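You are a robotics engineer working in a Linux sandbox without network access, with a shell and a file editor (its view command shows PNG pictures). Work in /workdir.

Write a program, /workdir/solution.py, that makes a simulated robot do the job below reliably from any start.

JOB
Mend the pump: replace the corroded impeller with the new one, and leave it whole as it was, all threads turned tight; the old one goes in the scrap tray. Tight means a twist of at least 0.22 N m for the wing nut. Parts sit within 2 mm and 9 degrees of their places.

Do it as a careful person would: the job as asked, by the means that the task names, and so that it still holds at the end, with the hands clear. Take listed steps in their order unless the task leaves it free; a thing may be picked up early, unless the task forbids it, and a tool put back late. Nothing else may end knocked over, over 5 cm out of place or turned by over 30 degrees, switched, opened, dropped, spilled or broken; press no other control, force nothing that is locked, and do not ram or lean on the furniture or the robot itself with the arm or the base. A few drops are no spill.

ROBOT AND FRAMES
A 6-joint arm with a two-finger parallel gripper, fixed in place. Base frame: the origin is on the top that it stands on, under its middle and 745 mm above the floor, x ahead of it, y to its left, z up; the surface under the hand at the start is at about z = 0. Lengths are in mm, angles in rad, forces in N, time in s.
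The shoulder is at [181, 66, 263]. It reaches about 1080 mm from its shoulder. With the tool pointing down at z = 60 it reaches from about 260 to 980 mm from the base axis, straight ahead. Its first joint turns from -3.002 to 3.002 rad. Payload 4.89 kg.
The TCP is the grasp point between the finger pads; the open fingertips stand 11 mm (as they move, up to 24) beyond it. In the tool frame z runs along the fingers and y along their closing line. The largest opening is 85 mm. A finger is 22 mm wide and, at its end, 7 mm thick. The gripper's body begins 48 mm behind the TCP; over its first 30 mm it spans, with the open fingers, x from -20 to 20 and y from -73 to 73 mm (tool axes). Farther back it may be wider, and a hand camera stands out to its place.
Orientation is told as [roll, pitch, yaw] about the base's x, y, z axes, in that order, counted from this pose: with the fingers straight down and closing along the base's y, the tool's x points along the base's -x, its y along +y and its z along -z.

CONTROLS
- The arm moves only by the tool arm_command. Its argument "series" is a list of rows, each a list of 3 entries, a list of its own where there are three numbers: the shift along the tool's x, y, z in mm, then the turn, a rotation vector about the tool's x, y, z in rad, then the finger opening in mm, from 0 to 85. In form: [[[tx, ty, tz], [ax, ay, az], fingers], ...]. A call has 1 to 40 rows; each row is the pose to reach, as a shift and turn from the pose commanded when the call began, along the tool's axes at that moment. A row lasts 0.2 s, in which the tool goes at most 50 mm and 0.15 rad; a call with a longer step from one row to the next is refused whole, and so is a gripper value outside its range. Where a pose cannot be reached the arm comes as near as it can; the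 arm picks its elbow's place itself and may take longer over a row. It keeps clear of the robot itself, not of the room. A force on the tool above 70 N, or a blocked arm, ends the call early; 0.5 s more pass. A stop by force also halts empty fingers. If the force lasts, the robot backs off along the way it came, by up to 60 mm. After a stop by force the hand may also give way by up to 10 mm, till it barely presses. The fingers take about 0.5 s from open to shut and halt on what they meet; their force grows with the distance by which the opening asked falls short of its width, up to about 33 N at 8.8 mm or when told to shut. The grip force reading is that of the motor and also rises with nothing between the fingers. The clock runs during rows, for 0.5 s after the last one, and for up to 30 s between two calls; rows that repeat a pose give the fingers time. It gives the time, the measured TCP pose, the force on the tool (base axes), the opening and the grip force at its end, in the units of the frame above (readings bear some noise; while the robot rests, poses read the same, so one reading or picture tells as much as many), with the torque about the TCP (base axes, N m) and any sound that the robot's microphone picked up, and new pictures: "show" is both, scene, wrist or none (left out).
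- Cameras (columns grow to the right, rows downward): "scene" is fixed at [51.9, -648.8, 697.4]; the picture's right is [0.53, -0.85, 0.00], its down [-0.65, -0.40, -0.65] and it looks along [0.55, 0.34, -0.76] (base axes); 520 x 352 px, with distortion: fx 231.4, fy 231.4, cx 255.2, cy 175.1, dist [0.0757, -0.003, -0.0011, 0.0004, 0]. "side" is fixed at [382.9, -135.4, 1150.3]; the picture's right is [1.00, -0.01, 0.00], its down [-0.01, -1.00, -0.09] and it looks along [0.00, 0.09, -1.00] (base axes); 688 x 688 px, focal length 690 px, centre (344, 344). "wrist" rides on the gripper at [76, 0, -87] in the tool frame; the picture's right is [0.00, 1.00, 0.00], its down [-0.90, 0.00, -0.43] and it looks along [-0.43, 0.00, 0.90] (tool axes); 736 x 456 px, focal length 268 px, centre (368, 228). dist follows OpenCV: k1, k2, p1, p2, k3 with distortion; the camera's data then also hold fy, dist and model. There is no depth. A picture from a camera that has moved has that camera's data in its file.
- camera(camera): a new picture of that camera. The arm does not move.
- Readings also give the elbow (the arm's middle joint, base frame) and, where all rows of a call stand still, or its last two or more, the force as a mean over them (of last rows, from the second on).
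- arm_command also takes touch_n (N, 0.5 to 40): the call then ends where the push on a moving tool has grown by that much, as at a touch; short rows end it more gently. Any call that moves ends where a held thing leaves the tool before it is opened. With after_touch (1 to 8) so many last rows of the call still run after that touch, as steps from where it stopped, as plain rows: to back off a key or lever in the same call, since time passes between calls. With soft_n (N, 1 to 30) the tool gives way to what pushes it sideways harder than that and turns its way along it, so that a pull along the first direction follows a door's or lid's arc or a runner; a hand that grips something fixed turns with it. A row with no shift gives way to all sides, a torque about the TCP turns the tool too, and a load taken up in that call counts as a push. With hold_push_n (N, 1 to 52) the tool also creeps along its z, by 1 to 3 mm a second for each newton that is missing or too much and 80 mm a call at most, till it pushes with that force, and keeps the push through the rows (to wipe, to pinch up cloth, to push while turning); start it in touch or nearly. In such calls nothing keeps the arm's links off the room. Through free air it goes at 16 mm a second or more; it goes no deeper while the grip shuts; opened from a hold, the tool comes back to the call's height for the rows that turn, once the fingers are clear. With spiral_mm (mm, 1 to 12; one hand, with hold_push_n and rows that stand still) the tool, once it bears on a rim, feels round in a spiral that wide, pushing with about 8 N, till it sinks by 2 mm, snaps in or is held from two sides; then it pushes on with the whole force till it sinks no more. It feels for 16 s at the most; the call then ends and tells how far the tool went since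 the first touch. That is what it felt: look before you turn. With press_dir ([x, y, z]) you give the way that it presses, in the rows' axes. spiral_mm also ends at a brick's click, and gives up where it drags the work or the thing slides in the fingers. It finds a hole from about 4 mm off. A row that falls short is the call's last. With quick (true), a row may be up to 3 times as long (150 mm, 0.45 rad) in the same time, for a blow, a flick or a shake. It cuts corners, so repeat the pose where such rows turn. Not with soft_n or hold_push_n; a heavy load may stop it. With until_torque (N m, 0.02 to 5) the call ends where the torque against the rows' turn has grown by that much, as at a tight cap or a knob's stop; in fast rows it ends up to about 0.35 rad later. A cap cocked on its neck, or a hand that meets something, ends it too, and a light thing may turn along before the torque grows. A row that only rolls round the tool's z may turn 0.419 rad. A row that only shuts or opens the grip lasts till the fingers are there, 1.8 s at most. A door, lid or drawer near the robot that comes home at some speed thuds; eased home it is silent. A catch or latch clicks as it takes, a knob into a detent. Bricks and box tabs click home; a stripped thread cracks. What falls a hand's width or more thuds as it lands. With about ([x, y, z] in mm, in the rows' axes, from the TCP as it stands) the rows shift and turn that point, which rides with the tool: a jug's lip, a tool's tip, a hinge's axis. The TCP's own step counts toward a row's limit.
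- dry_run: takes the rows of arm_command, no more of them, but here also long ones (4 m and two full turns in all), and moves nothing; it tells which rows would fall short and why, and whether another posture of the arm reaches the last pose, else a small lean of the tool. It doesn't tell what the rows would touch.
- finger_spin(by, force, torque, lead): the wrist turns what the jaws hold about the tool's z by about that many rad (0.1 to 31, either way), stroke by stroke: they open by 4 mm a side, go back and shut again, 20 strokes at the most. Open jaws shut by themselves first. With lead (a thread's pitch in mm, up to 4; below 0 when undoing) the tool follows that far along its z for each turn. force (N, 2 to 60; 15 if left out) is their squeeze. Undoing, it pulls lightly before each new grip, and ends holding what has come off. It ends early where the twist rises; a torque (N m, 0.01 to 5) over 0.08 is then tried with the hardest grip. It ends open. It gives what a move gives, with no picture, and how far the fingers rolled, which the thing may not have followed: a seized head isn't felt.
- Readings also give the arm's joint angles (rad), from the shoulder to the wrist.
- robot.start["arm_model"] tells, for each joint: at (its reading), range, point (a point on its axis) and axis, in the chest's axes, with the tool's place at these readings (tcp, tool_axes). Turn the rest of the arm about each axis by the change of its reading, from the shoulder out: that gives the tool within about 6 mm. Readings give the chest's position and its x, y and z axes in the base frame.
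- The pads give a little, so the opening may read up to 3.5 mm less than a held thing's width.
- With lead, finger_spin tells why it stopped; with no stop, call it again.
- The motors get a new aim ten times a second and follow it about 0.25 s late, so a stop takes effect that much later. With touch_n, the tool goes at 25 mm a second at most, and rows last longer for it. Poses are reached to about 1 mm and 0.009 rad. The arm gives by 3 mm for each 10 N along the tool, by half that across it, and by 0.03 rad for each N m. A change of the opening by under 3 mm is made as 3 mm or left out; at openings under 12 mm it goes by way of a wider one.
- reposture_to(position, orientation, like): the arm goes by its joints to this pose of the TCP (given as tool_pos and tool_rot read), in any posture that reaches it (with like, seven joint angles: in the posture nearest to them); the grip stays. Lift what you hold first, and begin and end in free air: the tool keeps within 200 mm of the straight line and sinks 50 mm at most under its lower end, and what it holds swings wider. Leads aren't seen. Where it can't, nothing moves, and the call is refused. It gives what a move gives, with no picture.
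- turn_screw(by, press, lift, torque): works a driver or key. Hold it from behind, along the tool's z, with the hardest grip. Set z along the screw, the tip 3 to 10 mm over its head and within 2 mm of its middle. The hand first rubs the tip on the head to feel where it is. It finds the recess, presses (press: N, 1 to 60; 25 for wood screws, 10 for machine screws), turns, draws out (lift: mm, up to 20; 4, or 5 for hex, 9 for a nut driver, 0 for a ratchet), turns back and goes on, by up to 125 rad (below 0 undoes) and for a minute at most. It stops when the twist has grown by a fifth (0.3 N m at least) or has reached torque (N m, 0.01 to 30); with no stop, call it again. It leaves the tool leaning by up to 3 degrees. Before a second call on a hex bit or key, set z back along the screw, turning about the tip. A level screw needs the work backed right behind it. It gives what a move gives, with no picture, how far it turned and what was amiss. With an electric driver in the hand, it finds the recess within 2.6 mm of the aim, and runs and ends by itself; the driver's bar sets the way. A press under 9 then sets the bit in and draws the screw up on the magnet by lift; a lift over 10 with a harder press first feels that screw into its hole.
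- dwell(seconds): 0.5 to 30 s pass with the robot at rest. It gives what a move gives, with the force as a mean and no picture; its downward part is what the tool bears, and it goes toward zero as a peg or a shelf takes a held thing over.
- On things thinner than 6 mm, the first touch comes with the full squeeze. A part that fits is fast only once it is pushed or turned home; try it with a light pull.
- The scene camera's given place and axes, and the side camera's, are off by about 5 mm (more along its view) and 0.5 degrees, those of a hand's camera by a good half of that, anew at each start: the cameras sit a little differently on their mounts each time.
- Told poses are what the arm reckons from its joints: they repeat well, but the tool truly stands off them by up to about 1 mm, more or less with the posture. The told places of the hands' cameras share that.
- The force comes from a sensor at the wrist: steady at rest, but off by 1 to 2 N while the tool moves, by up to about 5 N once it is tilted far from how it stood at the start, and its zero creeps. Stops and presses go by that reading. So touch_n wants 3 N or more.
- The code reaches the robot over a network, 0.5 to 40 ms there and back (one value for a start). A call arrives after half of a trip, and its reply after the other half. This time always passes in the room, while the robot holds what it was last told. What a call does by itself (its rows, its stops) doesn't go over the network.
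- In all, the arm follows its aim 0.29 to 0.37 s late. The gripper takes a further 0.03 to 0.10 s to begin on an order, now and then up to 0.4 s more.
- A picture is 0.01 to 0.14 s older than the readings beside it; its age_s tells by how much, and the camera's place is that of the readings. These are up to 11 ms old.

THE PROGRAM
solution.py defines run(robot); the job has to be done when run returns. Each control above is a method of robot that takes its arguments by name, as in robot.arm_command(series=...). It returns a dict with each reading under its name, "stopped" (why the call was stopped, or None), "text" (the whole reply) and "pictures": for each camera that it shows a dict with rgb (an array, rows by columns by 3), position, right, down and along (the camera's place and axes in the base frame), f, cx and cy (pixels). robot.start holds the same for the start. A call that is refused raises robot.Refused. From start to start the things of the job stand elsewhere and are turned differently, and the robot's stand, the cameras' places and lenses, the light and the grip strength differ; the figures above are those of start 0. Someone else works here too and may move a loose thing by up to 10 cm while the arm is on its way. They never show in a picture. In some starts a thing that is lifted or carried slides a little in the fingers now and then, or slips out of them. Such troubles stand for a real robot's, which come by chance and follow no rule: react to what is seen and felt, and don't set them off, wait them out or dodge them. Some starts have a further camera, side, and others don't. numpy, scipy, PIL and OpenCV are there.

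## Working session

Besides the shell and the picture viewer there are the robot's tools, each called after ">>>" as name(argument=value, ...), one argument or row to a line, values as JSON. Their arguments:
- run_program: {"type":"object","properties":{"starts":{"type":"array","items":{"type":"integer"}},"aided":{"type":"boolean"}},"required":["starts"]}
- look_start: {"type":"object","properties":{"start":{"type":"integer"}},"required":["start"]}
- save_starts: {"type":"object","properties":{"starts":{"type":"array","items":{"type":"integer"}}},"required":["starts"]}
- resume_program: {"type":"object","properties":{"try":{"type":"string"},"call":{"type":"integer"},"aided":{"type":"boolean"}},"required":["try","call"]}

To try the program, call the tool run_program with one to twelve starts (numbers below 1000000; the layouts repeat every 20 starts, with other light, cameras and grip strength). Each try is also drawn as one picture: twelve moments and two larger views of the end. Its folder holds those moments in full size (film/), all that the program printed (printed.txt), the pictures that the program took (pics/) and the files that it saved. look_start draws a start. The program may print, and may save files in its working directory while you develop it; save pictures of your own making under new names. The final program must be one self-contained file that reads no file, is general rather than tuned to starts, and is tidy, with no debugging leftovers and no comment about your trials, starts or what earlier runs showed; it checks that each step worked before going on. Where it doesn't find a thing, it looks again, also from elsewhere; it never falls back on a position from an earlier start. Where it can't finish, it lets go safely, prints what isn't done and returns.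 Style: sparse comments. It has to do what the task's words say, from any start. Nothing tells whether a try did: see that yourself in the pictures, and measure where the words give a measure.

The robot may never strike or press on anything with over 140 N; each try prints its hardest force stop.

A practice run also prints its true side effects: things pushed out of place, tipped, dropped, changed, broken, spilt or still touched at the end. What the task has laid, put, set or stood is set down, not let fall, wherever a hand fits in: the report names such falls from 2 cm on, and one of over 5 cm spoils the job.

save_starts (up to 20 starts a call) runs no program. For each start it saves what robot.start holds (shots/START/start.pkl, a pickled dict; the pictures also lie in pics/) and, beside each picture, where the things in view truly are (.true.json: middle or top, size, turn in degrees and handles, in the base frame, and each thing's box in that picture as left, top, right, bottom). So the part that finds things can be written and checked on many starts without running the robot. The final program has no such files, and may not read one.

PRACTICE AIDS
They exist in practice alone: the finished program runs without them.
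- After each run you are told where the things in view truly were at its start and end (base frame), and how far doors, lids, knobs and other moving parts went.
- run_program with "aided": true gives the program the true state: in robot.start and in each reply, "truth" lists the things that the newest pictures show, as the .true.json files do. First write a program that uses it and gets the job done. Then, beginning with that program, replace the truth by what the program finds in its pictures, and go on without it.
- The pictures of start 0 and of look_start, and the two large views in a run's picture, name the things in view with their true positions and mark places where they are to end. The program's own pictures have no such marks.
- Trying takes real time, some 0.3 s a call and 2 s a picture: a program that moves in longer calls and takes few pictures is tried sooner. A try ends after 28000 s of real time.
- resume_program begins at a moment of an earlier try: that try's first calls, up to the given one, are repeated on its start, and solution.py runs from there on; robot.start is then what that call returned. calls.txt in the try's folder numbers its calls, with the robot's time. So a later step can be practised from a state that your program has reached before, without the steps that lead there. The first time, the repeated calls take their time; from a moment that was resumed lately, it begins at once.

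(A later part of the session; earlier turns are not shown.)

>>> run_program(
  starts=[0,1,3,4,6,7,8,11,13,14,15,19],
  aided=true,
)

```text
start 0: the program ran to its end; ended at 1083 s after 407 calls; force stops 0; side effects: none; picture: runs/028_start0/film.png
truly, at the start (base frame, mm): new impeller middle [560.0, -93.0, 13.0], turned 31.0 degrees; pump cover middle [387.0, -179.0, 176.0], turned -45.0 degrees; wing nut middle [349.0, -120.0, 171.0], turned -45.0 degrees; wing nut middle [445.0, -216.0, 171.0], turned -45.0 degrees; corroded impeller middle [397.0, -168.0, 165.0], turned -45.0 degrees; scrap tray inside top [643.0, -202.0, 4.0], turned 142.0 degrees
truly, at the end (base frame, mm): new impeller middle [397.0, -169.0, 165.0], turned -135.0 degrees; pump cover middle [387.0, -179.0, 176.0], turned -45.0 degrees; wing nut middle [349.0, -120.0, 171.0], turned -20.0 degrees; wing nut middle [445.0, -216.0, 171.0], turned 31.0 degrees; corroded impeller middle [643.0, -203.0, 17.0], turned -32.0 degrees; scrap tray inside top [643.0, -202.0, 4.0], turned 142.0 degrees; scrap tray middle [643.0, -202.0, 14.0], turned 142.0 degrees
273 Trying again: the second wing nut slipped out
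331 Trying again: the second wing nut slipped out
421 Trying again: the cover slipped out
475 Trying again: the cover slipped out
586 Trying again: the new impeller slipped out
869 Trying again: the first wing nut slipped out
911 Trying again: the first wing nut wasn't where it had been seen
1076 The pump is mended.

start 1: the program ran to its end; ended at 808 s after 391 calls; force stops 1, the hardest at 70 N; side effects: none; picture: runs/028_start1/film.png
truly, at the start (base frame, mm): new impeller middle [460.0, -323.0, 13.0], turned 34.0 degrees; pump cover middle [316.0, -179.0, 176.0], turned -45.0 degrees; wing nut middle [279.0, -120.0, 171.0], turned -45.0 degrees; wing nut middle [375.0, -216.0, 171.0], turned -45.0 degrees; corroded impeller middle [327.0, -168.0, 165.0], turned -45.0 degrees; scrap tray inside top [629.0, -325.0, 4.0], turned -45.0 degrees; scrap tray middle [629.0, -325.0, 14.0], turned -45.0 degrees
truly, at the end (base frame, mm): new impeller middle [460.0, -322.0, 13.0], turned 34.0 degrees; pump cover middle [433.0, -395.0, 29.0], turned -39.0 degrees; wing nut middle [563.0, -5.0, 11.0], turned -16.0 degrees; wing nut middle [565.0, -135.0, 11.0], turned -11.0 degrees; corroded impeller middle [327.0, -168.0, 165.0], turned -45.0 degrees; scrap tray inside top [629.0, -325.0, 4.0], turned -45.0 degrees; scrap tray middle [629.0, -325.0, 14.0], turned -45.0 degrees
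152 Trying again: the first wing nut slipped out
333 Trying again: the second wing nut slipped out
406 Trying again: the way was blocked
460 Trying again: the second wing nut slipped out
545 Trying again: the cover slipped out
585 Trying again: the cover wasn't where it had been seen
620 Trying again: the cover wasn't where it had been seen
654 Trying again: the cover wasn't where it had been seen
689 Trying again: the cover wasn't where it had been seen
724 Trying again: the cover wasn't where it had been seen
763 Trying again: the cover wasn't where it had been seen
799 Trying again: the cover wasn't where it had been seen
799 Stopped: the cover wasn't where it had been seen. Not done: lifting off the cover, scrapping the corroded impeller, fitting the new impeller, fitting the cover, screwing on the second wing nut, screwing on the first wing nut.

start 3: the program ran to its end; ended at 1242 s after 480 calls; force stops 0; side effects: none; picture: runs/028_start3/film.png
truly, at the start (base frame, mm): new impeller middle [410.0, -390.0, 13.0], turned -150.0 degrees; pump cover middle [245.0, -320.0, 176.0], turned -45.0 degrees; wing nut middle [208.0, -262.0, 171.0], turned -45.0 degrees; wing nut middle [304.0, -358.0, 171.0], turned -45.0 degrees; corroded impeller middle [256.0, -310.0, 165.0], turned -45.0 degrees; scrap tray inside top [559.0, -467.0, 4.0], turned -45.0 degrees; pump leaflet middle [280.0, 164.0, 133.0], turned -39.0 degrees
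truly, at the end (base frame, mm): new impeller middle [256.0, -309.0, 165.0], turned -45.0 degrees; pump cover middle [246.0, -321.0, 176.0], turned -45.0 degrees; wing nut middle [208.0, -262.0, 171.0], turned -64.0 degrees; wing nut middle [304.0, -358.0, 171.0], turned 1.0 degrees; corroded impeller middle [560.0, -465.0, 17.0], turned -38.0 degrees; scrap tray inside top [559.0, -467.0, 4.0], turned -45.0 degrees; scrap tray middle [559.0, -467.0, 14.0], turned -45.0 degrees
275 Trying again: the second wing nut slipped out
365 Trying again: the cover slipped out
419 Trying again: the cover slipped out
503 Trying again: the corroded impeller slipped out
561 Trying again: the corroded impeller slipped out
644 Trying again: the new impeller slipped out
700 Trying again: the new impeller slipped out
814 Trying again: the second wing nut slipped out
1004 Trying again: the first wing nut slipped out
1063 Trying again: the first wing nut slipped out
1234 The pump is mended.

start 4: the program ran to its end; ended at 1326 s after 520 calls; force stops 0; side effects: none; picture: runs/028_start4/film.png
truly, at the start (base frame, mm): new impeller middle [473.0, -306.0, 13.0], turned -54.0 degrees; pump cover middle [281.0, -285.0, 176.0], turned -45.0 degrees; wing nut middle [243.0, -226.0, 171.0], turned -45.0 degrees; wing nut middle [339.0, -322.0, 171.0], turned -45.0 degrees; corroded impeller middle [291.0, -274.0, 165.0], turned -45.0 degrees; scrap tray inside top [594.0, -431.0, 4.0], turned -45.0 degrees
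truly, at the end (base frame, mm): new impeller middle [292.0, -274.0, 165.0], turned -44.0 degrees; pump cover middle [282.0, -285.0, 176.0], turned -45.0 degrees; wing nut middle [243.0, -226.0, 171.0], turned -48.0 degrees; wing nut middle [339.0, -322.0, 171.0], turned 10.0 degrees; corroded impeller middle [591.0, -426.0, 17.0], turned -9.0 degrees; scrap tray inside top [590.0, -427.0, 4.0], turned -46.0 degrees; scrap tray middle [590.0, -427.0, 14.0], turned -46.0 degrees
338 Trying again: the corroded impeller slipped out
398 Trying again: the corroded impeller slipped out
474 Trying again: the new impeller wasn't where it had been seen
528 Trying again: the new impeller slipped out
627 Trying again: the new impeller slipped out
708 Trying again: the cover slipped out
763 Trying again: the cover slipped out
829 Trying again: the second wing nut wasn't where it had been seen
909 Trying again: the second wing nut wasn't where it had been seen
930 Trying again: the second wing nut slipped out
986 Trying again: the second wing nut slipped out
1318 The pump is mended.

start 6: the program ran to its end; ended at 1267 s after 481 calls; force stops 0; side effects: none; picture: runs/028_start6/film.png
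truly, at the start (base frame, mm): new impeller middle [463.0, -218.0, 13.0], turned -132.0 degrees; pump cover middle [281.0, -214.0, 176.0], turned -45.0 degrees; wing nut middle [243.0, -156.0, 171.0], turned -45.0 degrees; wing nut middle [339.0, -252.0, 171.0], turned -45.0 degrees; corroded impeller middle [291.0, -204.0, 165.0], turned -45.0 degrees; scrap tray inside top [537.0, -354.0, 4.0], turned 106.0 degrees
truly, at the end (base frame, mm): new impeller middle [291.0, -204.0, 165.0], turned -137.0 degrees; pump cover middle [281.0, -214.0, 176.0], turned -45.0 degrees; wing nut middle [243.0, -156.0, 171.0], turned -44.0 degrees; wing nut middle [339.0, -252.0, 171.0], turned 15.0 degrees; corroded impeller middle [536.0, -354.0, 17.0], turned 22.0 degrees; scrap tray inside top [537.0, -354.0, 4.0], turned 106.0 degrees; scrap tray middle [537.0, -354.0, 14.0], turned 106.0 degrees
150 Trying again: the first wing nut slipped out
398 Trying again: the corroded impeller slipped out
456 Trying again: the corroded impeller slipped out
570 Trying again: the cover slipped out
611 Trying again: the cover wasn't where it had been seen
660 Trying again: the cover slipped out
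877 Trying again: the first wing nut slipped out
935 Trying again: the first wing nut slipped out
995 Trying again: the first wing nut slipped out
1059 Trying again: the first wing nut slipped out
1259 The pump is mended.

start 7: the program ran to its end; ended at 1128 s after 413 calls; force stops 0; side effects: tp worn was dropped, not set down; picture: runs/028_start7/film.png
truly, at the start (base frame, mm): new impeller middle [505.0, -475.0, 13.0], turned -40.0 degrees; pump cover middle [351.0, -356.0, 176.0], turned -45.0 degrees; wing nut middle [314.0, -297.0, 171.0], turned -45.0 degrees; wing nut middle [410.0, -393.0, 171.0], turned -45.0 degrees; corroded impeller middle [362.0, -345.0, 165.0], turned -45.0 degrees; scrap tray inside top [665.0, -502.0, 4.0], turned -45.0 degrees
truly, at the end (base frame, mm): new impeller middle [362.0, -345.0, 165.0], turned 47.0 degrees; pump cover middle [352.0, -355.0, 176.0], turned -45.0 degrees; wing nut middle [314.0, -297.0, 171.0], turned -39.0 degrees; wing nut middle [410.0, -393.0, 171.0], turned -163.0 degrees; corroded impeller middle [663.0, -503.0, 17.0], turned -12.0 degrees; scrap tray inside top [665.0, -502.0, 4.0], turned -45.0 degrees; scrap tray middle [665.0, -502.0, 14.0], turned -45.0 degrees
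153 Trying again: the first wing nut slipped out
334 Trying again: the second wing nut slipped out
451 Trying again: the corroded impeller slipped out
610 Trying again: the second wing nut slipped out
808 Trying again: the first wing nut slipped out
895 Trying again: the first wing nut slipped out
1121 The pump is mended.

start 8: the program ran to its end; ended at 592 s after 172 calls; force stops 0; side effects: none; picture: runs/028_start8/film.png
truly, at the start (base frame, mm): new impeller middle [353.0, -374.0, 13.0], turned -135.0 degrees; pump cover middle [245.0, -250.0, 176.0], turned -45.0 degrees; wing nut middle [208.0, -191.0, 171.0], turned -45.0 degrees; wing nut middle [304.0, -287.0, 171.0], turned -45.0 degrees; corroded impeller middle [256.0, -239.0, 165.0], turned -45.0 degrees; scrap tray inside top [559.0, -396.0, 4.0], turned -45.0 degrees
truly, at the end (base frame, mm): new impeller middle [353.0, -374.0, 13.0], turned -135.0 degrees; pump cover middle [463.0, -155.0, 41.0], turned -157.0 degrees; wing nut middle [382.0, -519.0, 11.0], turned -71.0 degrees; wing nut middle [495.0, -208.0, 11.0], turned -41.0 degrees; corroded impeller middle [256.0, -239.0, 165.0], turned -45.0 degrees; scrap tray inside top [559.0, -396.0, 4.0], turned -45.0 degrees; scrap tray middle [559.0, -396.0, 14.0], turned -45.0 degrees
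310 Trying again: the cover slipped out
342 Trying again: the cover lies out of reach
382 Trying again: the cover lies out of reach
421 Trying again: the cover lies out of reach
460 Trying again: the cover lies out of reach
498 Trying again: the cover lies out of reach
535 Trying again: the cover lies out of reach
571 Trying again: the cover lies out of reach
571 Stopped: the cover lies out of reach. Not done: lifting off the cover, scrapping the corroded impeller, fitting the new impeller, fitting the cover, screwing on the second wing nut, screwing on the first wing nut.

start 11: the program ran to its end; ended at 1975 s after 587 calls; force stops 6, the hardest at 80 N; side effects: none; picture: runs/028_start11/film.png
truly, at the start (base frame, mm): new impeller middle [639.0, -296.0, 13.0], turned -65.0 degrees; pump cover middle [422.0, -285.0, 176.0], turned -45.0 degrees; wing nut middle [385.0, -226.0, 171.0], turned -45.0 degrees; wing nut middle [481.0, -323.0, 171.0], turned -45.0 degrees; corroded impeller middle [433.0, -274.0, 165.0], turned -45.0 degrees; scrap tray inside top [735.0, -431.0, 4.0], turned -45.0 degrees; pump leaflet middle [383.0, 162.0, 133.0], turned -52.0 degrees
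truly, at the end (base frame, mm): new impeller middle [433.0, -274.0, 165.0], turned -49.0 degrees; pump cover middle [546.0, -100.0, 26.0], turned 11.0 degrees; wing nut middle [660.0, -118.0, 11.0], turned -84.0 degrees; wing nut middle [537.0, -492.0, 11.0], turned -57.0 degrees; corroded impeller middle [735.0, -433.0, 17.0], turned -43.0 degrees; scrap tray inside top [735.0, -431.0, 4.0], turned -45.0 degrees; pump leaflet middle [427.0, 255.0, 133.0], turned -42.0 degrees
301 Trying again: the cover slipped out
365 Trying again: the cover wasn't where it had been seen
568 Trying again: the way was blocked
623 Trying again: the cover wasn't where it had been seen
778 Trying again: the cover wasn't where it had been seen
867 Trying again: the cover wasn't where it had been seen
891 Trying again: the cover slipped out
943 Trying again: the cover slipped out
1149 Trying again: the way was blocked
1435 Trying again: the way was blocked
1713 Trying again: the way was blocked
1966 Trying again: the way was blocked
1966 Stopped: the way was blocked. Not done: fitting the cover, screwing on the second wing nut, screwing on the first wing nut.

start 13: the program ran to its end; ended at 1243 s after 509 calls; force stops 0; side effects: tp worn was dropped, not set down; picture: runs/028_start13/film.png
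truly, at the start (base frame, mm): new impeller middle [190.0, -701.0, 13.0], turned -157.0 degrees; pump cover middle [197.0, -500.0, 176.0], turned -90.0 degrees; wing nut middle [212.0, -432.0, 171.0], turned -90.0 degrees; wing nut middle [212.0, -568.0, 171.0], turned -90.0 degrees; corroded impeller middle [212.0, -500.0, 165.0], turned -90.0 degrees; scrap tray inside top [351.0, -610.0, 4.0], turned -95.0 degrees
truly, at the end (base frame, mm): new impeller middle [212.0, -500.0, 165.0], turned -91.0 degrees; pump cover middle [197.0, -500.0, 176.0], turned -90.0 degrees; wing nut middle [212.0, -432.0, 171.0], turned -59.0 degrees; wing nut middle [212.0, -568.0, 171.0], turned -12.0 degrees; corroded impeller middle [351.0, -611.0, 17.0], turned -63.0 degrees; scrap tray inside top [351.0, -612.0, 4.0], turned -95.0 degrees; scrap tray middle [351.0, -612.0, 14.0], turned -95.0 degrees
156 Trying again: the first wing nut slipped out
214 Trying again: the first wing nut slipped out
456 Trying again: the corroded impeller slipped out
515 Trying again: the corroded impeller slipped out
595 Trying again: the new impeller slipped out
650 Trying again: the new impeller slipped out
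742 Trying again: the new impeller slipped out
858 Trying again: the second wing nut slipped out
918 Trying again: the second wing nut slipped out
1235 The pump is mended.

start 14: the program ran to its end; ended at 1265 s after 517 calls; force stops 0; side effects: none; picture: runs/028_start14/film.png
truly, at the start (base frame, mm): new impeller middle [447.0, -341.0, 13.0], turned -70.0 degrees; pump cover middle [316.0, -179.0, 176.0], turned -45.0 degrees; wing nut middle [279.0, -120.0, 171.0], turned -45.0 degrees; wing nut middle [375.0, -216.0, 171.0], turned -45.0 degrees; corroded impeller middle [327.0, -168.0, 165.0], turned -45.0 degrees; scrap tray inside top [629.0, -325.0, 4.0], turned -45.0 degrees
truly, at the end (base frame, mm): new impeller middle [327.0, -168.0, 165.0], turned -46.0 degrees; pump cover middle [505.0, -472.0, 27.0], turned 101.0 degrees; wing nut middle [502.0, -4.0, 11.0], turned -18.0 degrees; wing nut middle [560.0, -123.0, 11.0], turned 174.0 degrees; corroded impeller middle [631.0, -329.0, 17.0], turned -30.0 degrees; scrap tray inside top [629.0, -325.0, 4.0], turned -45.0 degrees; scrap tray middle [629.0, -325.0, 14.0], turned -45.0 degrees
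156 Trying again: the first wing nut slipped out
373 Trying again: the cover slipped out
457 Trying again: the corroded impeller slipped out
516 Trying again: the corroded impeller slipped out
633 Trying again: the cover slipped out
720 Trying again: the cover wasn't where it had been seen
808 Trying again: the cover wasn't where it had been seen
894 Trying again: the cover wasn't where it had been seen
979 Trying again: the cover wasn't where it had been seen
1068 Trying again: the cover wasn't where it had been seen
1168 Trying again: the cover wasn't where it had been seen
1255 Trying again: the cover wasn't where it had been seen
1255 Stopped: the cover wasn't where it had been seen. Not done: fitting the cover, screwing on the second wing nut, screwing on the first wing nut.

start 15: the program ran to its end; ended at 715 s after 253 calls; force stops 0; side effects: none; picture: runs/028_start15/film.png
truly, at the start (base frame, mm): new impeller middle [126.0, -619.0, 13.0], turned -114.0 degrees; pump cover middle [197.0, -500.0, 176.0], turned -90.0 degrees; wing nut middle [212.0, -432.0, 171.0], turned -90.0 degrees; wing nut middle [212.0, -568.0, 171.0], turned -90.0 degrees; corroded impeller middle [212.0, -500.0, 165.0], turned -90.0 degrees; scrap tray inside top [274.0, -667.0, 4.0], turned 7.0 degrees
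truly, at the end (base frame, mm): new impeller middle [126.0, -619.0, 21.0], turned -117.0 degrees; pump cover middle [438.0, -518.0, 26.0], turned -64.0 degrees; wing nut middle [277.0, -293.0, 11.0], turned -75.0 degrees; wing nut middle [108.0, -766.0, 11.0], turned -96.0 degrees; corroded impeller middle [275.0, -666.0, 17.0], turned -105.0 degrees; scrap tray inside top [274.0, -667.0, 4.0], turned 7.0 degrees; scrap tray middle [274.0, -667.0, 14.0], turned 7.0 degrees
310 Trying again: the cover slipped out
423 Trying again: the new impeller slipped out
464 Trying again: the new impeller wasn't where it had been seen
505 Trying again: the new impeller wasn't where it had been seen
545 Trying again: the new impeller wasn't where it had been seen
585 Trying again: the new impeller wasn't where it had been seen
625 Trying again: the new impeller wasn't where it had been seen
664 Trying again: the new impeller wasn't where it had been seen
704 Trying again: the new impeller wasn't where it had been seen
704 Stopped: the new impeller wasn't where it had been seen. Not done: fitting the new impeller, fitting the cover, screwing on the second wing nut, screwing on the first wing nut.

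start 19: the program ran to its end; ended at 1281 s after 482 calls; force stops 0; side effects: none; picture: runs/028_start19/film.png
truly, at the start (base frame, mm): new impeller middle [476.0, -365.0, 13.0], turned 24.0 degrees; pump cover middle [351.0, -214.0, 176.0], turned -45.0 degrees; wing nut middle [314.0, -156.0, 171.0], turned -45.0 degrees; wing nut middle [410.0, -252.0, 171.0], turned -45.0 degrees; corroded impeller middle [362.0, -204.0, 165.0], turned -45.0 degrees; scrap tray inside top [665.0, -361.0, 4.0], turned -45.0 degrees
truly, at the end (base frame, mm): new impeller middle [363.0, -204.0, 165.0], turned 45.0 degrees; pump cover middle [352.0, -214.0, 176.0], turned -45.0 degrees; wing nut middle [314.0, -156.0, 171.0], turned -26.0 degrees; wing nut middle [493.0, -129.0, 6.0], turned 75.0 degrees; corroded impeller middle [671.0, -361.0, 17.0], turned -30.0 degrees; scrap tray inside top [675.0, -368.0, 4.0], turned -41.0 degrees; scrap tray middle [675.0, -368.0, 14.0], turned -41.0 degrees
150 Trying again: the first wing nut slipped out
208 Trying again: the first wing nut slipped out
451 Trying again: the corroded impeller slipped out
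507 Trying again: the corroded impeller slipped out
594 Trying again: the new impeller slipped out
701 Trying again: the second wing nut slipped out
883 Trying again: the first wing nut slipped out
940 Trying again: the first wing nut wasn't where it had been seen
997 Trying again: the first wing nut wasn't where it had been seen
1051 Trying again: the first wing nut wasn't where it had been seen
1106 Trying again: the first wing nut wasn't where it had been seen
1158 Trying again: the first wing nut wasn't where it had been seen
1212 Trying again: the first wing nut wasn't where it had been seen
1268 Trying again: the first wing nut wasn't where it had been seen
1268 Stopped: the first wing nut wasn't where it had been seen. Not done: screwing on the first wing nut.
```

```bash
cd /workdir; ls; wc -l dev/*.py; cat lg.sh build.sh
```

```text
build.sh
dev
dev_bak1
lg.sh
mont.py
pics
runs
shots
solution.py
start0
v
   251 dev/arm.py
    59 dev/base.py
   153 dev/collect.py
   195 dev/collect2.py
    83 dev/debug.py
    26 dev/e1.py
    30 dev/e2.py
    54 dev/e3.py
    31 dev/e4.py
    21 dev/e5.py
    18 dev/e6.py
    21 dev/e7.py
    11 dev/e8.py
     8 dev/ed.py
   574 dev/job.py
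    32 dev/off.py
   357 dev/parts.py
   261 dev/plan.py
    24 dev/sab.py
   254 dev/see.py
    10 dev/t1.py
    34 dev/t2.py
    21 dev/t3.py
    10 dev/t4.py
    10 dev/t5.py
    10 dev/t6.py
    23 dev/t7.py
     6 dev/t8.py
    61 dev/t9.py
    22 dev/vis.py
  2670 total
#!/bin/sh
# lg.sh RUN t0 t1 [all]
if [ -n "$4" ]; then awk -v a=$2 -v b=$3 '$1>=a && $1<=b' runs/$1/log.txt | grep -v " dry " | cut -c1-${W:-200}
else awk -v a=$2 -v b=$3 '$1>=a && $1<=b' runs/$1/log.txt | grep -E " > |PRINT|SABOT|stopped|SHORT|REFUSED" | grep -v -E "> outline" | cut -c1-${W:-190}; fi
#!/bin/sh
cd /workdir/dev && cat arm.py see.py parts.py plan.py job.py "$@" > ../solution.py && python3 -c "import ast;ast.parse(open('/workdir/solution.py').read())" && wc -l ../solution.py
```

```bash
cd /workdir; cat dev/job.py
```

```text
class Stud:
    """A stud, and the stroke of the wrist that the arm can make over it."""

    def __init__(self, foot, arm):
        self.foot, self.lean = foot, np.zeros(3)
        self.low, self.high = arm.neutral(foot) - PI / 2, arm.neutral(foot) + PI / 2
        self.least = self.low - 1.2

    @property
    def opening(self):
        """A stroke of under half a turn leaves the wings askew to the next grip, which then turns them on."""
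        return 17 + 22 * math.sin(PI - self.high + self.low)

    def pose(self, yaw, z, grip):
        return Pose(at(self.foot, z - 20), yaw, grip, self.lean).backed(20)

    def give_way(self, force):
        """A side force after a stroke shows that the wrist turned beside the stud."""
        self.foot = self.foot + 0.06 * at(force, 0).clip(-8, 8)

    def bears(self, nut):
        return nut.place.tilt < 0.1 and apart(nut.place.pos, self.foot) < 4 and nut.place.pos[2] > NUT_SEAT - 4

    def regrip(self, pose, yaw, z):
        way = [pose.but(grip=17), self.pose(pose.yaw, z + 16, 17), self.pose(yaw, z + 16, 17),
               self.pose(yaw, z + 16, self.opening), self.pose(yaw, z, self.opening), self.pose(yaw, z, 0)]
        return [p for p in way for _ in range(2)] + way[-1:]


class Job:
    TIGHT = 0.36

    def __init__(self, robot):
        self.robot, self.arm = robot, Arm(robot)
        self.tint, self.mount = wood_tint(robot.start["pictures"]["wrist"]), np.zeros(6)
        self.nuts = [Nut("first wing nut"), Nut("second wing nut")]
        self.cover, self.tray = Cover("cover"), Tray("scrap tray")
        self.old, self.new = Impeller("corroded impeller", "green"), Impeller("new impeller", "brass")
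        self.things = self.nuts + [self.cover, self.tray, self.old, self.new]
        self.bench = Bench(Place([0, 0, -1000], np.eye(3)), self.things, self.arm)
        self.held, self.studs, self.idle = None, [], 0.0

    # Moving and looking

    def move(self, *poses, **options):
        done = self.arm.move(*poses, **options)
        thing = self.held
        if thing and (self.arm.width < 2 or "left the tool" in (self.arm.last["stopped"] or "")):
            self.held = None
            self.robot.dwell(seconds=2)
            thing.place = Place(thing.in_hand.carried(self.arm.now).pos, np.eye(3))
            raise Missed(f"the {thing.name} slipped out")
        return done

    def plan(self, goal, *then):
        self.arm.trim()
        for line in self.arm.lines(goal):
            way = self.bench.lifted(line, self.held)
            if way and self.arm.reaches(*way, *then):
                return way
        return None

    def follow(self, way, show=None):
        """Where the end lies near clutter, the hand feels its way down."""
        over, end = [way[0], *way[:-1], way[-2]], way[-1:] * 2
        if self.bench.crowding(self.bench.shape(way[-1], self.held)):
            done = self.move(*over, step=35) and self.move(*end, step=5, touch_n=8, show=show)
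        else:
            done = self.move(*over, *end, step=35, show=show)
        if not done:
            self.move(self.arm.cmd.raised(30))
            raise Missed("the way was blocked")

    def go(self, goal, show=None):
        way = self.plan(goal)
        if way is not None:
            self.follow(way, show)
        return way is not None

    def view(self):
        if "wrist" not in (self.arm.last.get("pictures") or {}):
            self.move(self.arm.cmd, show="wrist")
        return View(self.arm.last["pictures"]["wrist"], self.tint, self.mount, self.arm.now.but(grip=self.arm.width))

    def look(self, point, z, yaw, back=40):
        pose = Pose(at(point, z) + back * heading(yaw), yaw, 0 if self.held else 85)
        return [self.view()] if self.go(pose, "wrist") else []

    def look_round(self, point, z):
        middle = self.arm.neutral(point)
        turns = sorted((-1.9, 0, 1.9), reverse=self.arm.cmd.yaw > middle)
        return [view for d in turns for view in self.look(point, z, middle + d)]

    def look_closely(self, point, thing):
        views, eyes = [], []
        options = self.bench.viewpoints(point, thing)[:50]
        for gap, wanted in ((95, 3), (50, 2)):
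            for pose, eye in options:
                if len(views) < wanted and all(apart(eye, other) > gap for other in eyes) and self.go(pose, "wrist"):
                    views.append(self.view())
                    eyes.append(eye)
        return views

    # Finding things

    def pump_guesses(self):
        start = self.robot.start
        yield from find_pump([View(p, wood_tint(p), hand=self.arm.cmd if name == "wrist" else None)
                              for name, p in start["pictures"].items()])
        for angle in (-1.2, -0.7, -0.2):
            point = 440 * heading(angle)
            yield from find_pump(self.look(point, 450, self.arm.neutral(point)))[:1]

    def survey(self):
        for guess in self.pump_guesses():
            views = self.look(guess, 400, self.arm.neutral(guess))
            if views:
                self.tint = wood_tint(views[0].picture, guess)
                score, top = find_ring([self.view()], at(guess, COVER_SEAT + 52), 90)
                if score > 0.2:
                    break
        else:
            raise Trouble("the pump wasn't found")
        wide, near = self.look_round(top, 400), []
        middle = self.arm.neutral(top)
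        sign = 1 if self.arm.cmd.yaw > middle else -1
        for d, z, back in ((1.6, 260, 76), (0.8, 300, 6), (0, 240, 66), (-0.8, 300, 76), (-1.6, 260, 16)):
            near += self.look(top, z, middle + sign * d, back)
        if len(wide) < 2 or len(near) < 3:
            raise Missed("the pump can't be seen from enough sides")
        self.mount, top, share = calibrate(wide + near, top)
        for view in wide + near:
            view.mount = self.mount
        cover = self.cover.rough(near + wide, Place(at(top, COVER_SEAT), np.eye(3)))
        if share < 0.5 or cover is None:
            raise Missed("the cover wasn't made out")
        nuts = [nut.refit(near, Place(cover([u, 0, NUT_SEAT - COVER_SEAT]), np.eye(3)))
                for nut, u in zip(self.nuts, (STUD, -STUD))]
        if None in nuts or abs(apart(nuts[0].pos, nuts[1].pos) - 2 * STUD) > 4:
            raise Missed("the wing nuts weren't made out")

        pump = Place(at(top, 0), rz(bearing(nuts[0].pos - nuts[1].pos)))
        self.bench = Bench(pump, self.things, self.arm)
        self.cover.seen(Place(pump([0, 0, COVER_SEAT]), pump.axes))
        self.old.seen(Place(pump([0, 0, IMPELLER_SEAT]), pump.axes))
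        for nut, place in zip(self.nuts, nuts):
            nut.seen(place)
        self.studs = [Stud(place.pos, self.arm) for place in nuts]
        for thing in (self.tray, self.new):
            for point in self.bench.candidates(thing, wide):
                view = max(wide, key=lambda v: thing.signs(v, point[None])[0])
                place = thing.refit([view], Place(at(point, 0), np.eye(3))) if point[2] < 40 else None
                if place is not None:
                    thing.seen(place)
                    break
        self.bench.chart(wide)
        for stud in self.studs:
            self.find_stroke(stud)

    def search(self, thing):
        pump = self.bench.pump
        centres = [pump.pos if thing.place is None else thing.place.pos]
        centres += [pump.pos + 240 * heading(a) for a in np.arange(6) * PI / 3]
        tried, thing.lost = [], True
        for centre in centres:
            if not self.bench.lookup(self.bench.table, centre):
                continue
            views = self.look_round(centre, 330)
            if not views:
                continue
            self.bench.chart(views)
            for point in self.bench.candidates(thing, views):
                if all(np.linalg.norm(point - other) > 12 for other in tried):
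                    tried.append(point)
                    close = self.look_closely(point, thing)
                    place = thing.examine(close, point, self.bench) if len(close) > 1 else None
                    if place is not None and self.bench.plausible(thing, place):
                        return thing.seen(place)
        raise Trouble(f"the {thing.name} wasn't found")

    def still_there(self, thing, slack):
        """Takes the thing's place from the newest picture; False if it has gone or moved by more than slack."""
        before, place = thing.place, thing.refit([self.view()], thing.place)
        if place is None:
            thing.lost = True
            return False
        thing.seen(place)
        moved = apart(place([0, 0, thing.middle]), before([0, 0, thing.middle]))
        turned = 0 if isinstance(thing, Impeller) else abs(wrap(swing(before, place), PI))
        return moved < slack and turned < slack / 20

    # Taking and setting down

    def take(self, thing):
        """Grips the thing where it lies."""
        if thing.lost:
            self.search(thing)
        for grasp in grasps(thing, self.bench)[:20]:
            way = self.plan(grasp.pose.backed(65), grasp.pose)
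            if way is not None:
                break
        else:
            thing.lost = True
            raise Missed(f"the {thing.name} lies out of reach")
        self.follow(way, "wrist")
        there = self.still_there(thing, 12)
        for back, slack in ((25, 3), (0, 2)):
            if there:
                pose = grasp.pose.backed(back).raised(4 * grasp.low)
                there = self.move(pose.backed(15), pose, pose, step=5, touch_n=5, show="wrist")
                there = (grasp.kind != "plain" or self.still_there(thing, slack)) and there
        if there:
            self.close_on(thing, grasp)
        if self.held is None:
            if there or self.arm.halted:
                thing.failed.append(grasp)
                thing.lost = thing.lost or grasp.kind != "plain" or len(thing.failed) > 1
            self.arm.grip(grasp.pose.grip)
            self.move(self.arm.cmd.backed(40))
            raise Missed(f"the {thing.name} wasn't where it had been seen")

    def close_on(self, thing, grasp):
        pose = grasp.pose
        if grasp.low:
            if not self.move(pose.raised(3), pose.raised(-6), step=1, touch_n=3):
                growth = (fingertip(grasp.width) - fingertip(pose.grip)) * -pose.axes[2, 2]
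                pose = pose.but(pos=at(pose.pos, self.arm.now.pos[2] + growth + 0.7))
        self.arm.settle(pose)
        width = self.arm.grip(0)
        if abs(width - grasp.width) < {"plain": 2.5, "rough": 13}.get(grasp.kind, 5):
            self.hold(thing, grasp)

    def hold(self, thing, grasp):
        """Notes how the thing sits in the hand: the pads centre it and set it square to their closing line."""
        place = thing.place.within(self.arm.now)
        if grasp.kind != "rough":
            axis = place.axes[:, 2]
            square_on = turn(np.cross(axis, axis * [1, 0, 1]) / np.linalg.norm(axis * [1, 0, 1]))
            centre = place([0, 0, thing.middle]) * [1, 0, 1]
            place = Place(centre - thing.middle * square_on @ axis, square_on @ place.axes)
        thing.in_hand, thing.grasp, thing.grip = place, grasp, self.arm.width
        thing.lost, thing.failed, self.held = True, [], thing

    def lift(self):
        thing, here = self.held, self.arm.cmd
        if thing.grasp.kind != "loose":
            self.move(here.raised(25 if here.pos[2] > 150 else 10), step=6)
            return
        # It swings down under the pads as they rise.
        place = thing.in_hand.carried(here)
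        pinch = place(thing.grasp.handle.pinch)
        lever = place([0, 0, thing.middle]) - pinch
        drop = Rotation.align_vectors([-UP], [lever / np.linalg.norm(lever)])[0].as_matrix()
        top = here.but(pos=here.pos + at(lever, 125), lean=(0, 0, 0))
        self.move(here.but(pos=here.pos + at(0.15 * lever, 55)), top, top, step=5)
        pinch = pinch + top.pos - here.pos
        thing.in_hand = Place(pinch - drop @ place.axes @ thing.grasp.handle.pinch, drop @ place.axes).within(top)

    def release(self):
        thing, self.held = self.held, None
        self.arm.grip(min(85, thing.grip + 18))

    def roll_down(self, pose, roll):
        """Swings the held thing down about its toe. While the hand passes over the toe, it has to press it hard."""
        if self.held.grasp.kind == "loose":
            steep = [p for p in roll if p.pos[2] > 0.7 * pose.pos[2]]
            sunk = self.arm.now.pos[2] - pose.pos[2]
            self.move(*[p.raised(sunk) for p in steep], step=6, hold_push_n=12)
            pose, roll = steep[-1], roll[len(steep):]
        fading = np.linspace(self.arm.now.pos[2] - pose.pos[2], 0, len(roll))
        self.move(*[p.raised(dz) for p, dz in zip(roll, fading)], step=4, touch_n=20)

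    def set_down(self, foot, upright=True):
        """Sets the held thing down on foot; False if no pose there can be reached."""
        thing = self.held
        for pose, roll, end in setdowns(thing, foot, self.bench, upright)[:8]:
            way = self.plan(pose.raised(20), pose, *roll[-1:])
            if way is not None:
                break
        else:
            return False
        self.follow(way)
        self.move(pose.raised(-16), step=2, touch_n=3)
        if self.arm.now.pos[2] > pose.pos[2] + (16 if roll else 10):
            self.move(pose.raised(45))
            self.bench.bar(foot)
            raise Missed(f"something is in the way of the {thing.name}")
        if roll:
            self.roll_down(pose, roll)
        self.release()
        thing.seen(Place(at(end([0, 0, thing.middle]), foot[2]), rz(end.yaw)) if end.tilt < 0.6 else end)
        self.move(self.arm.cmd.backed(35), self.arm.cmd.backed(35), step=8)
        return True

    def park(self):
        thing = self.held
        if not any(self.set_down(spot) for spot in self.bench.spots(thing, self.arm.cmd.pos)):
            raise Trouble(f"there is no room for the {thing.name}")

    def fetch(self, thing):
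        """Ends with the thing lifted in the plain grasp."""
        for _ in range(4):
            if self.held:
                self.park()
            self.take(thing)
            self.lift()
            if thing.grasp.kind == "plain":
                return
        raise Missed(f"the {thing.name} couldn't be stood up")

    # The threads

    def find_stroke(self, stud):
        """Close to its own shoulder the arm may have to lean a little and make do with shorter strokes."""
        z = stud.foot[2] + Nut.hold
        ends = [stud.pose(stud.low, z, 17), stud.pose(stud.high, z, 17), stud.pose(stud.high, z + 24, 17)]
        if self.plan(stud.pose(stud.low, z + 24, 17), *ends):
            if not self.plan(ends[0].raised(24), ends[0], stud.pose(stud.least, z, 0)):
                stud.least = stud.low
            return
        middle, pump = self.arm.neutral(stud.foot), self.bench.pump.pos
        self.go(Pose(at(2 * pump - stud.foot, 280), middle, 17))
        yaws = middle + np.linspace(-self.arm.ROLL, self.arm.ROLL, 27)
        for lean in (0, 0.03, 0.06, 0.09):
            stud.lean = lean * heading(bearing(stud.foot - self.arm.pivot) + PI / 2)
            clear = [self.arm.reaches(self.arm.cmd.but(yaw=y), stud.pose(y, z + 30, 34), stud.pose(y, z, 34))
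                     for y in yaws]
            runs, count = ndimage.label(clear)
            run = max((yaws[runs == i + 1] for i in range(count)), key=len, default=yaws[:1])
            if run[-1] - run[0] > 2.2:
                stud.low, stud.high = run[0], min(run[-1], run[0] + PI)
                stud.least = stud.low
                return
        raise Trouble("the arm can't turn a wing nut there")

    def over_nut(self, nut, stud):
        """Hovers over a nut on its stud and takes its place from there; gives the yaw for gripping it."""
        for _ in range(2):
            yaw = stud.low + (nut.place.yaw - stud.low) % PI
            yaw = yaw if yaw < stud.high else stud.low
            if not self.go(stud.pose(yaw, nut.place.pos[2] + 62, stud.opening), "wrist"):
                raise Trouble(f"the {nut.name} is out of reach")
            if self.still_there(nut, 1.5):
                return yaw
        raise Missed(f"the {nut.name} isn't on its stud")

    def caught(self, pose):
        """A light pull from the pose tells whether the thread holds the nut."""
        self.move(*[pose.raised(4.5)] * 3)
        return self.arm.force[2] < self.idle - 5

    def unscrew(self, nut, stud):
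        yaw = self.over_nut(nut, stud)
        stud.foot = at(nut.place.pos, NUT_SEAT)
        z, self.idle = nut.place.pos[2] + nut.hold, self.arm.force[2]
        self.arm.settle(stud.pose(yaw, z + 20, stud.opening))
        way = [stud.pose(yaw, z, 0)] * 3
        if self.move(stud.pose(yaw, z, stud.opening), step=5, touch_n=6):
            for _ in range(26):
                z += (stud.high - yaw) / (2 * PI)
                self.arm.move(*way, stud.pose(stud.high, z, 0), *[stud.pose(stud.high, z + 2.5, 0)] * 3)
                if not 2 < self.arm.width < 8:
                    break
                stud.give_way(self.arm.force)
                if self.arm.force[2] > self.idle - 2.5 and not self.caught(stud.pose(stud.high, z, 0)):
                    nut.place = Place(self.arm.now.backed(-nut.hold).pos, rz(self.arm.now.yaw))
                    return self.hold(nut, Grasp(nut, self.arm.cmd))
                way, yaw = stud.regrip(self.arm.cmd, stud.low, z), stud.high - PI
        self.arm.grip(20)
        self.move(self.arm.cmd.raised(30))
        nut.lost = True
        raise Missed(f"the {nut.name} didn't come off")

    def take_off(self, nut, stud):
        if self.held is None:
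            if nut.lost:
                self.search(nut)
            if stud.bears(nut):
                self.unscrew(nut, stud)
            else:
                self.take(nut)
            self.lift()
        self.park()

    def start_thread(self, nut, stud):
        self.fetch(nut)
        offset = nut.in_hand.pos * [1, 0, 0]

        def holding(yaw, z):
            pose = stud.pose(yaw, z, 0)
            return pose.but(pos=pose.pos - pose.axes @ offset)

        tip = stud.foot[2] + 11 + nut.hold
        if not self.go(holding(stud.high, tip + 12)):
            raise Trouble("the stud is out of reach")
        for spiral in (4, 6):
            self.arm.settle(holding(stud.high, tip + 7))
            self.idle = self.arm.force[2]
            self.move(self.arm.cmd, self.arm.cmd, hold_push_n=8, spiral_mm=spiral)
            now = self.arm.now
            if "two sides" in (self.arm.last["stopped"] or "") and tip - 8 < now.pos[2] < tip + 3:
                offset = offset if apart(now.pos, holding(stud.high, tip).pos) < 1 else (
                    (stud.pose(stud.high, now.pos[2], 0).pos - now.pos) @ now.axes * [1, 1, 0])
                z = now.pos[2] - 0.7
                self.move(holding(stud.high, z), holding(stud.low, z - 0.5))
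                if self.caught(holding(stud.low, z)):
                    self.held = None
                    nut.seen(Place(stud.foot + 5.2 * UP, rz(stud.low)))
                    return
            self.move(self.arm.cmd.but(pos=at(self.arm.cmd.pos, tip + 12)), step=6)
        raise Missed(f"the {nut.name} didn't catch its thread")

    def tighten(self, nut, stud):
        z, snug = nut.place.pos[2] + nut.hold, False
        seat = stud.foot[2] + nut.hold
        for _ in range(22):
            self.arm.move(*stud.regrip(self.arm.cmd, stud.high, z))
            if self.arm.width < 2:
                raise Trouble(f"the {nut.name} has left its stud")
            z = max(z - 0.5, seat)
            snug = snug or self.arm.last["torque"][2] > 0.15 or not self.arm.move(
                self.arm.cmd, stud.pose(stud.low, z, 0), until_torque=0.15)
            while snug and self.arm.cmd.yaw > stud.least + 0.01:
                pose = stud.pose(max(stud.least, self.arm.cmd.yaw - 0.07), z, 0)
                self.arm.move(pose, pose)
                if self.arm.last["torque"][2] > self.TIGHT:
                    self.arm.grip(20)
                    self.move(*[stud.pose(self.arm.cmd.yaw, seat + 26, 20)] * 2, show="wrist")
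                    nut.seen(Place(stud.foot, rz(self.arm.cmd.yaw)))
                    if not self.still_there(nut, 2.5):
                        raise Trouble(f"the {nut.name} is tight but not down on the cover")
                    return
        raise Trouble(f"the {nut.name} didn't get tight")

    # The parts

    def lift_cover(self):
        if self.held is None:
            on_pump = not self.cover.lost and self.cover.place.pos[2] > 100
            self.take(self.cover)
            if on_pump and self.cover.twist is None:
                self.cover.twist = PI * round(wrap(self.arm.cmd.yaw - self.cover.place.yaw) / PI)
            self.lift()
        self.park()

    def scrap(self):
        old, tray = self.old, self.tray
        if self.held is None:
            if tray.lost:
                self.search(tray)
            self.take(old)
            self.lift()
        for _ in range(4):
            yaw = self.arm.neutral(tray.place.pos)
            if self.look(tray.place.pos, 130, yaw, 60) and self.still_there(tray, 6) or tray.lost:
                break
        if tray.lost:
            self.park()
            raise Missed("the scrap tray has gone")
        if not self.set_down(tray.place([0, 0, 4]), upright=False):
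            raise Trouble("the scrap tray is out of reach")
        self.move(*[self.arm.cmd.raised(40)] * 2, show="wrist")
        if not (self.still_there(tray, 100) and self.still_there(old, 30) and self.scrapped()):
            raise Missed("the corroded impeller isn't in the tray")

    def scrapped(self):
        return bool((np.abs(self.tray.place.local(self.old.place.pos)[:2]) < [26, 36]).all())

    def gauge(self, thing):
        """Takes the held thing's place in the hand from the newest picture."""
        now = self.arm.now
        freedom = np.array(thing.play)
        guess = thing.in_hand

        def project(x, view, points):
            return view.project(guess.nudged(x).carried(now)(points))
        change, share = fit_outline([self.view()], thing.edges, project, freedom, (10, 5, 3, 2))
        if share < thing.least:
            raise Missed(f"the {thing.name} has shifted in the fingers")
        thing.in_hand = guess.nudged(change)

    def fit(self, thing, z, symmetry, push):
        """Puts the thing on its seat at height z on the pump."""
        self.fetch(thing)
        seat = Place(self.bench.pump([0, 0, z]), self.bench.pump.axes)

        def seated(yaw):
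            yaw += wrap(seat.yaw - thing.in_hand.carried(Pose(seat.pos, yaw, 0)).yaw, symmetry)
            return Pose(seat.pos - attitude(yaw, np.zeros(3)) @ thing.in_hand.pos, yaw, 0)

        middle = self.arm.neutral(seat.pos)
        for yaw in sorted(self.arm.yaws(seat.pos, seated(middle).yaw, symmetry), key=lambda y: abs(y - middle)):
            way = self.plan(seated(yaw).raised(32), seated(yaw))
            if way is not None:
                break
        else:
            raise Trouble(f"the {thing.name} can't be brought to its seat")
        self.follow(way, "wrist")
        for _ in range(3):
            self.gauge(thing)
            pose = seated(yaw)
            self.arm.settle(pose.raised(28))
            self.move(pose.raised(-6), step=2, touch_n=push)
            if 12 < self.arm.now.pos[2] - pose.pos[2] < 26:
                self.move(self.arm.cmd, self.arm.cmd, hold_push_n=10, spiral_mm=3)
            if 1.5 < self.arm.now.pos[2] - pose.pos[2] < 12:
                self.move(self.arm.cmd.but(pos=at(self.arm.cmd.pos, pose.pos[2] - 6)), step=1, touch_n=15)
            if self.arm.now.pos[2] - pose.pos[2] < 4:
                break
            self.move(pose.but(pos=at(self.arm.now.pos, pose.pos[2] + 32)), *[pose.raised(32)] * 2, step=6,
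                      show="wrist")
        else:
            raise Missed(f"the {thing.name} didn't go home")
        self.release()
        thing.seen(seat)
        self.move(*[self.arm.cmd.raised(36)] * 2, step=10, show="wrist")
        if not self.still_there(thing, 2):
            thing.lost = True
            raise Missed(f"the {thing.name} doesn't sit right")

    # The whole

    def persist(self, step, *args):
        for _ in range(8):
            try:
                return step(*args)
            except Missed as miss:
                print("Trying again:", miss)
                reason = miss
        raise Trouble(reason)

    def screw_on(self, nut, stud):
        self.persist(self.start_thread, nut, stud)
        self.tighten(nut, stud)

    def steps(self):
        yield "finding the pump", lambda: self.persist(self.survey)
        for i, nut in enumerate(self.nuts):
            yield f"taking off the {nut.name}", lambda i=i: self.persist(self.take_off, self.nuts[i], self.studs[i])
        yield "lifting off the cover", lambda: self.persist(self.lift_cover)
        yield "scrapping the corroded impeller", lambda: self.persist(self.scrap)
        yield "fitting the new impeller", lambda: self.persist(self.fit, self.new, IMPELLER_SEAT, PI / 2, 4)
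        yield "fitting the cover", lambda: self.persist(self.fit, self.cover, COVER_SEAT, 2 * PI, 6)
        for i, nut in list(enumerate(self.nuts))[::-1]:
            yield f"screwing on the {nut.name}", lambda i=i: self.screw_on(self.nuts[i], self.studs[i])

    def withdraw(self):
        try:
            if self.held:
                self.park()
        except (Missed, Trouble):
            if self.held:
                self.arm.move(self.arm.cmd.but(pos=at(self.arm.cmd.pos, 20)), step=3, touch_n=3)
        self.held = None
        self.arm.grip(min(85, self.arm.width + 18))
        self.arm.move(self.arm.cmd.backed(30), step=5, touch_n=10)
        here = self.arm.cmd
        self.arm.move(*self.plan(here.but(pos=at(here.pos, 330), lean=(0, 0, 0))) or [here.raised(60)], touch_n=15)


def run(robot):
    job = Job(robot)
    steps = list(job.steps())
    for i, (_, step) in enumerate(steps):
        try:
            step()
        except (Trouble, Missed, robot.Refused) as trouble:
            print(f"Stopped: {trouble}. Not done: {', '.join(name for name, _ in steps[i:])}.")
            break
    else:
        print("The pump is mended.")
    job.withdraw()
```

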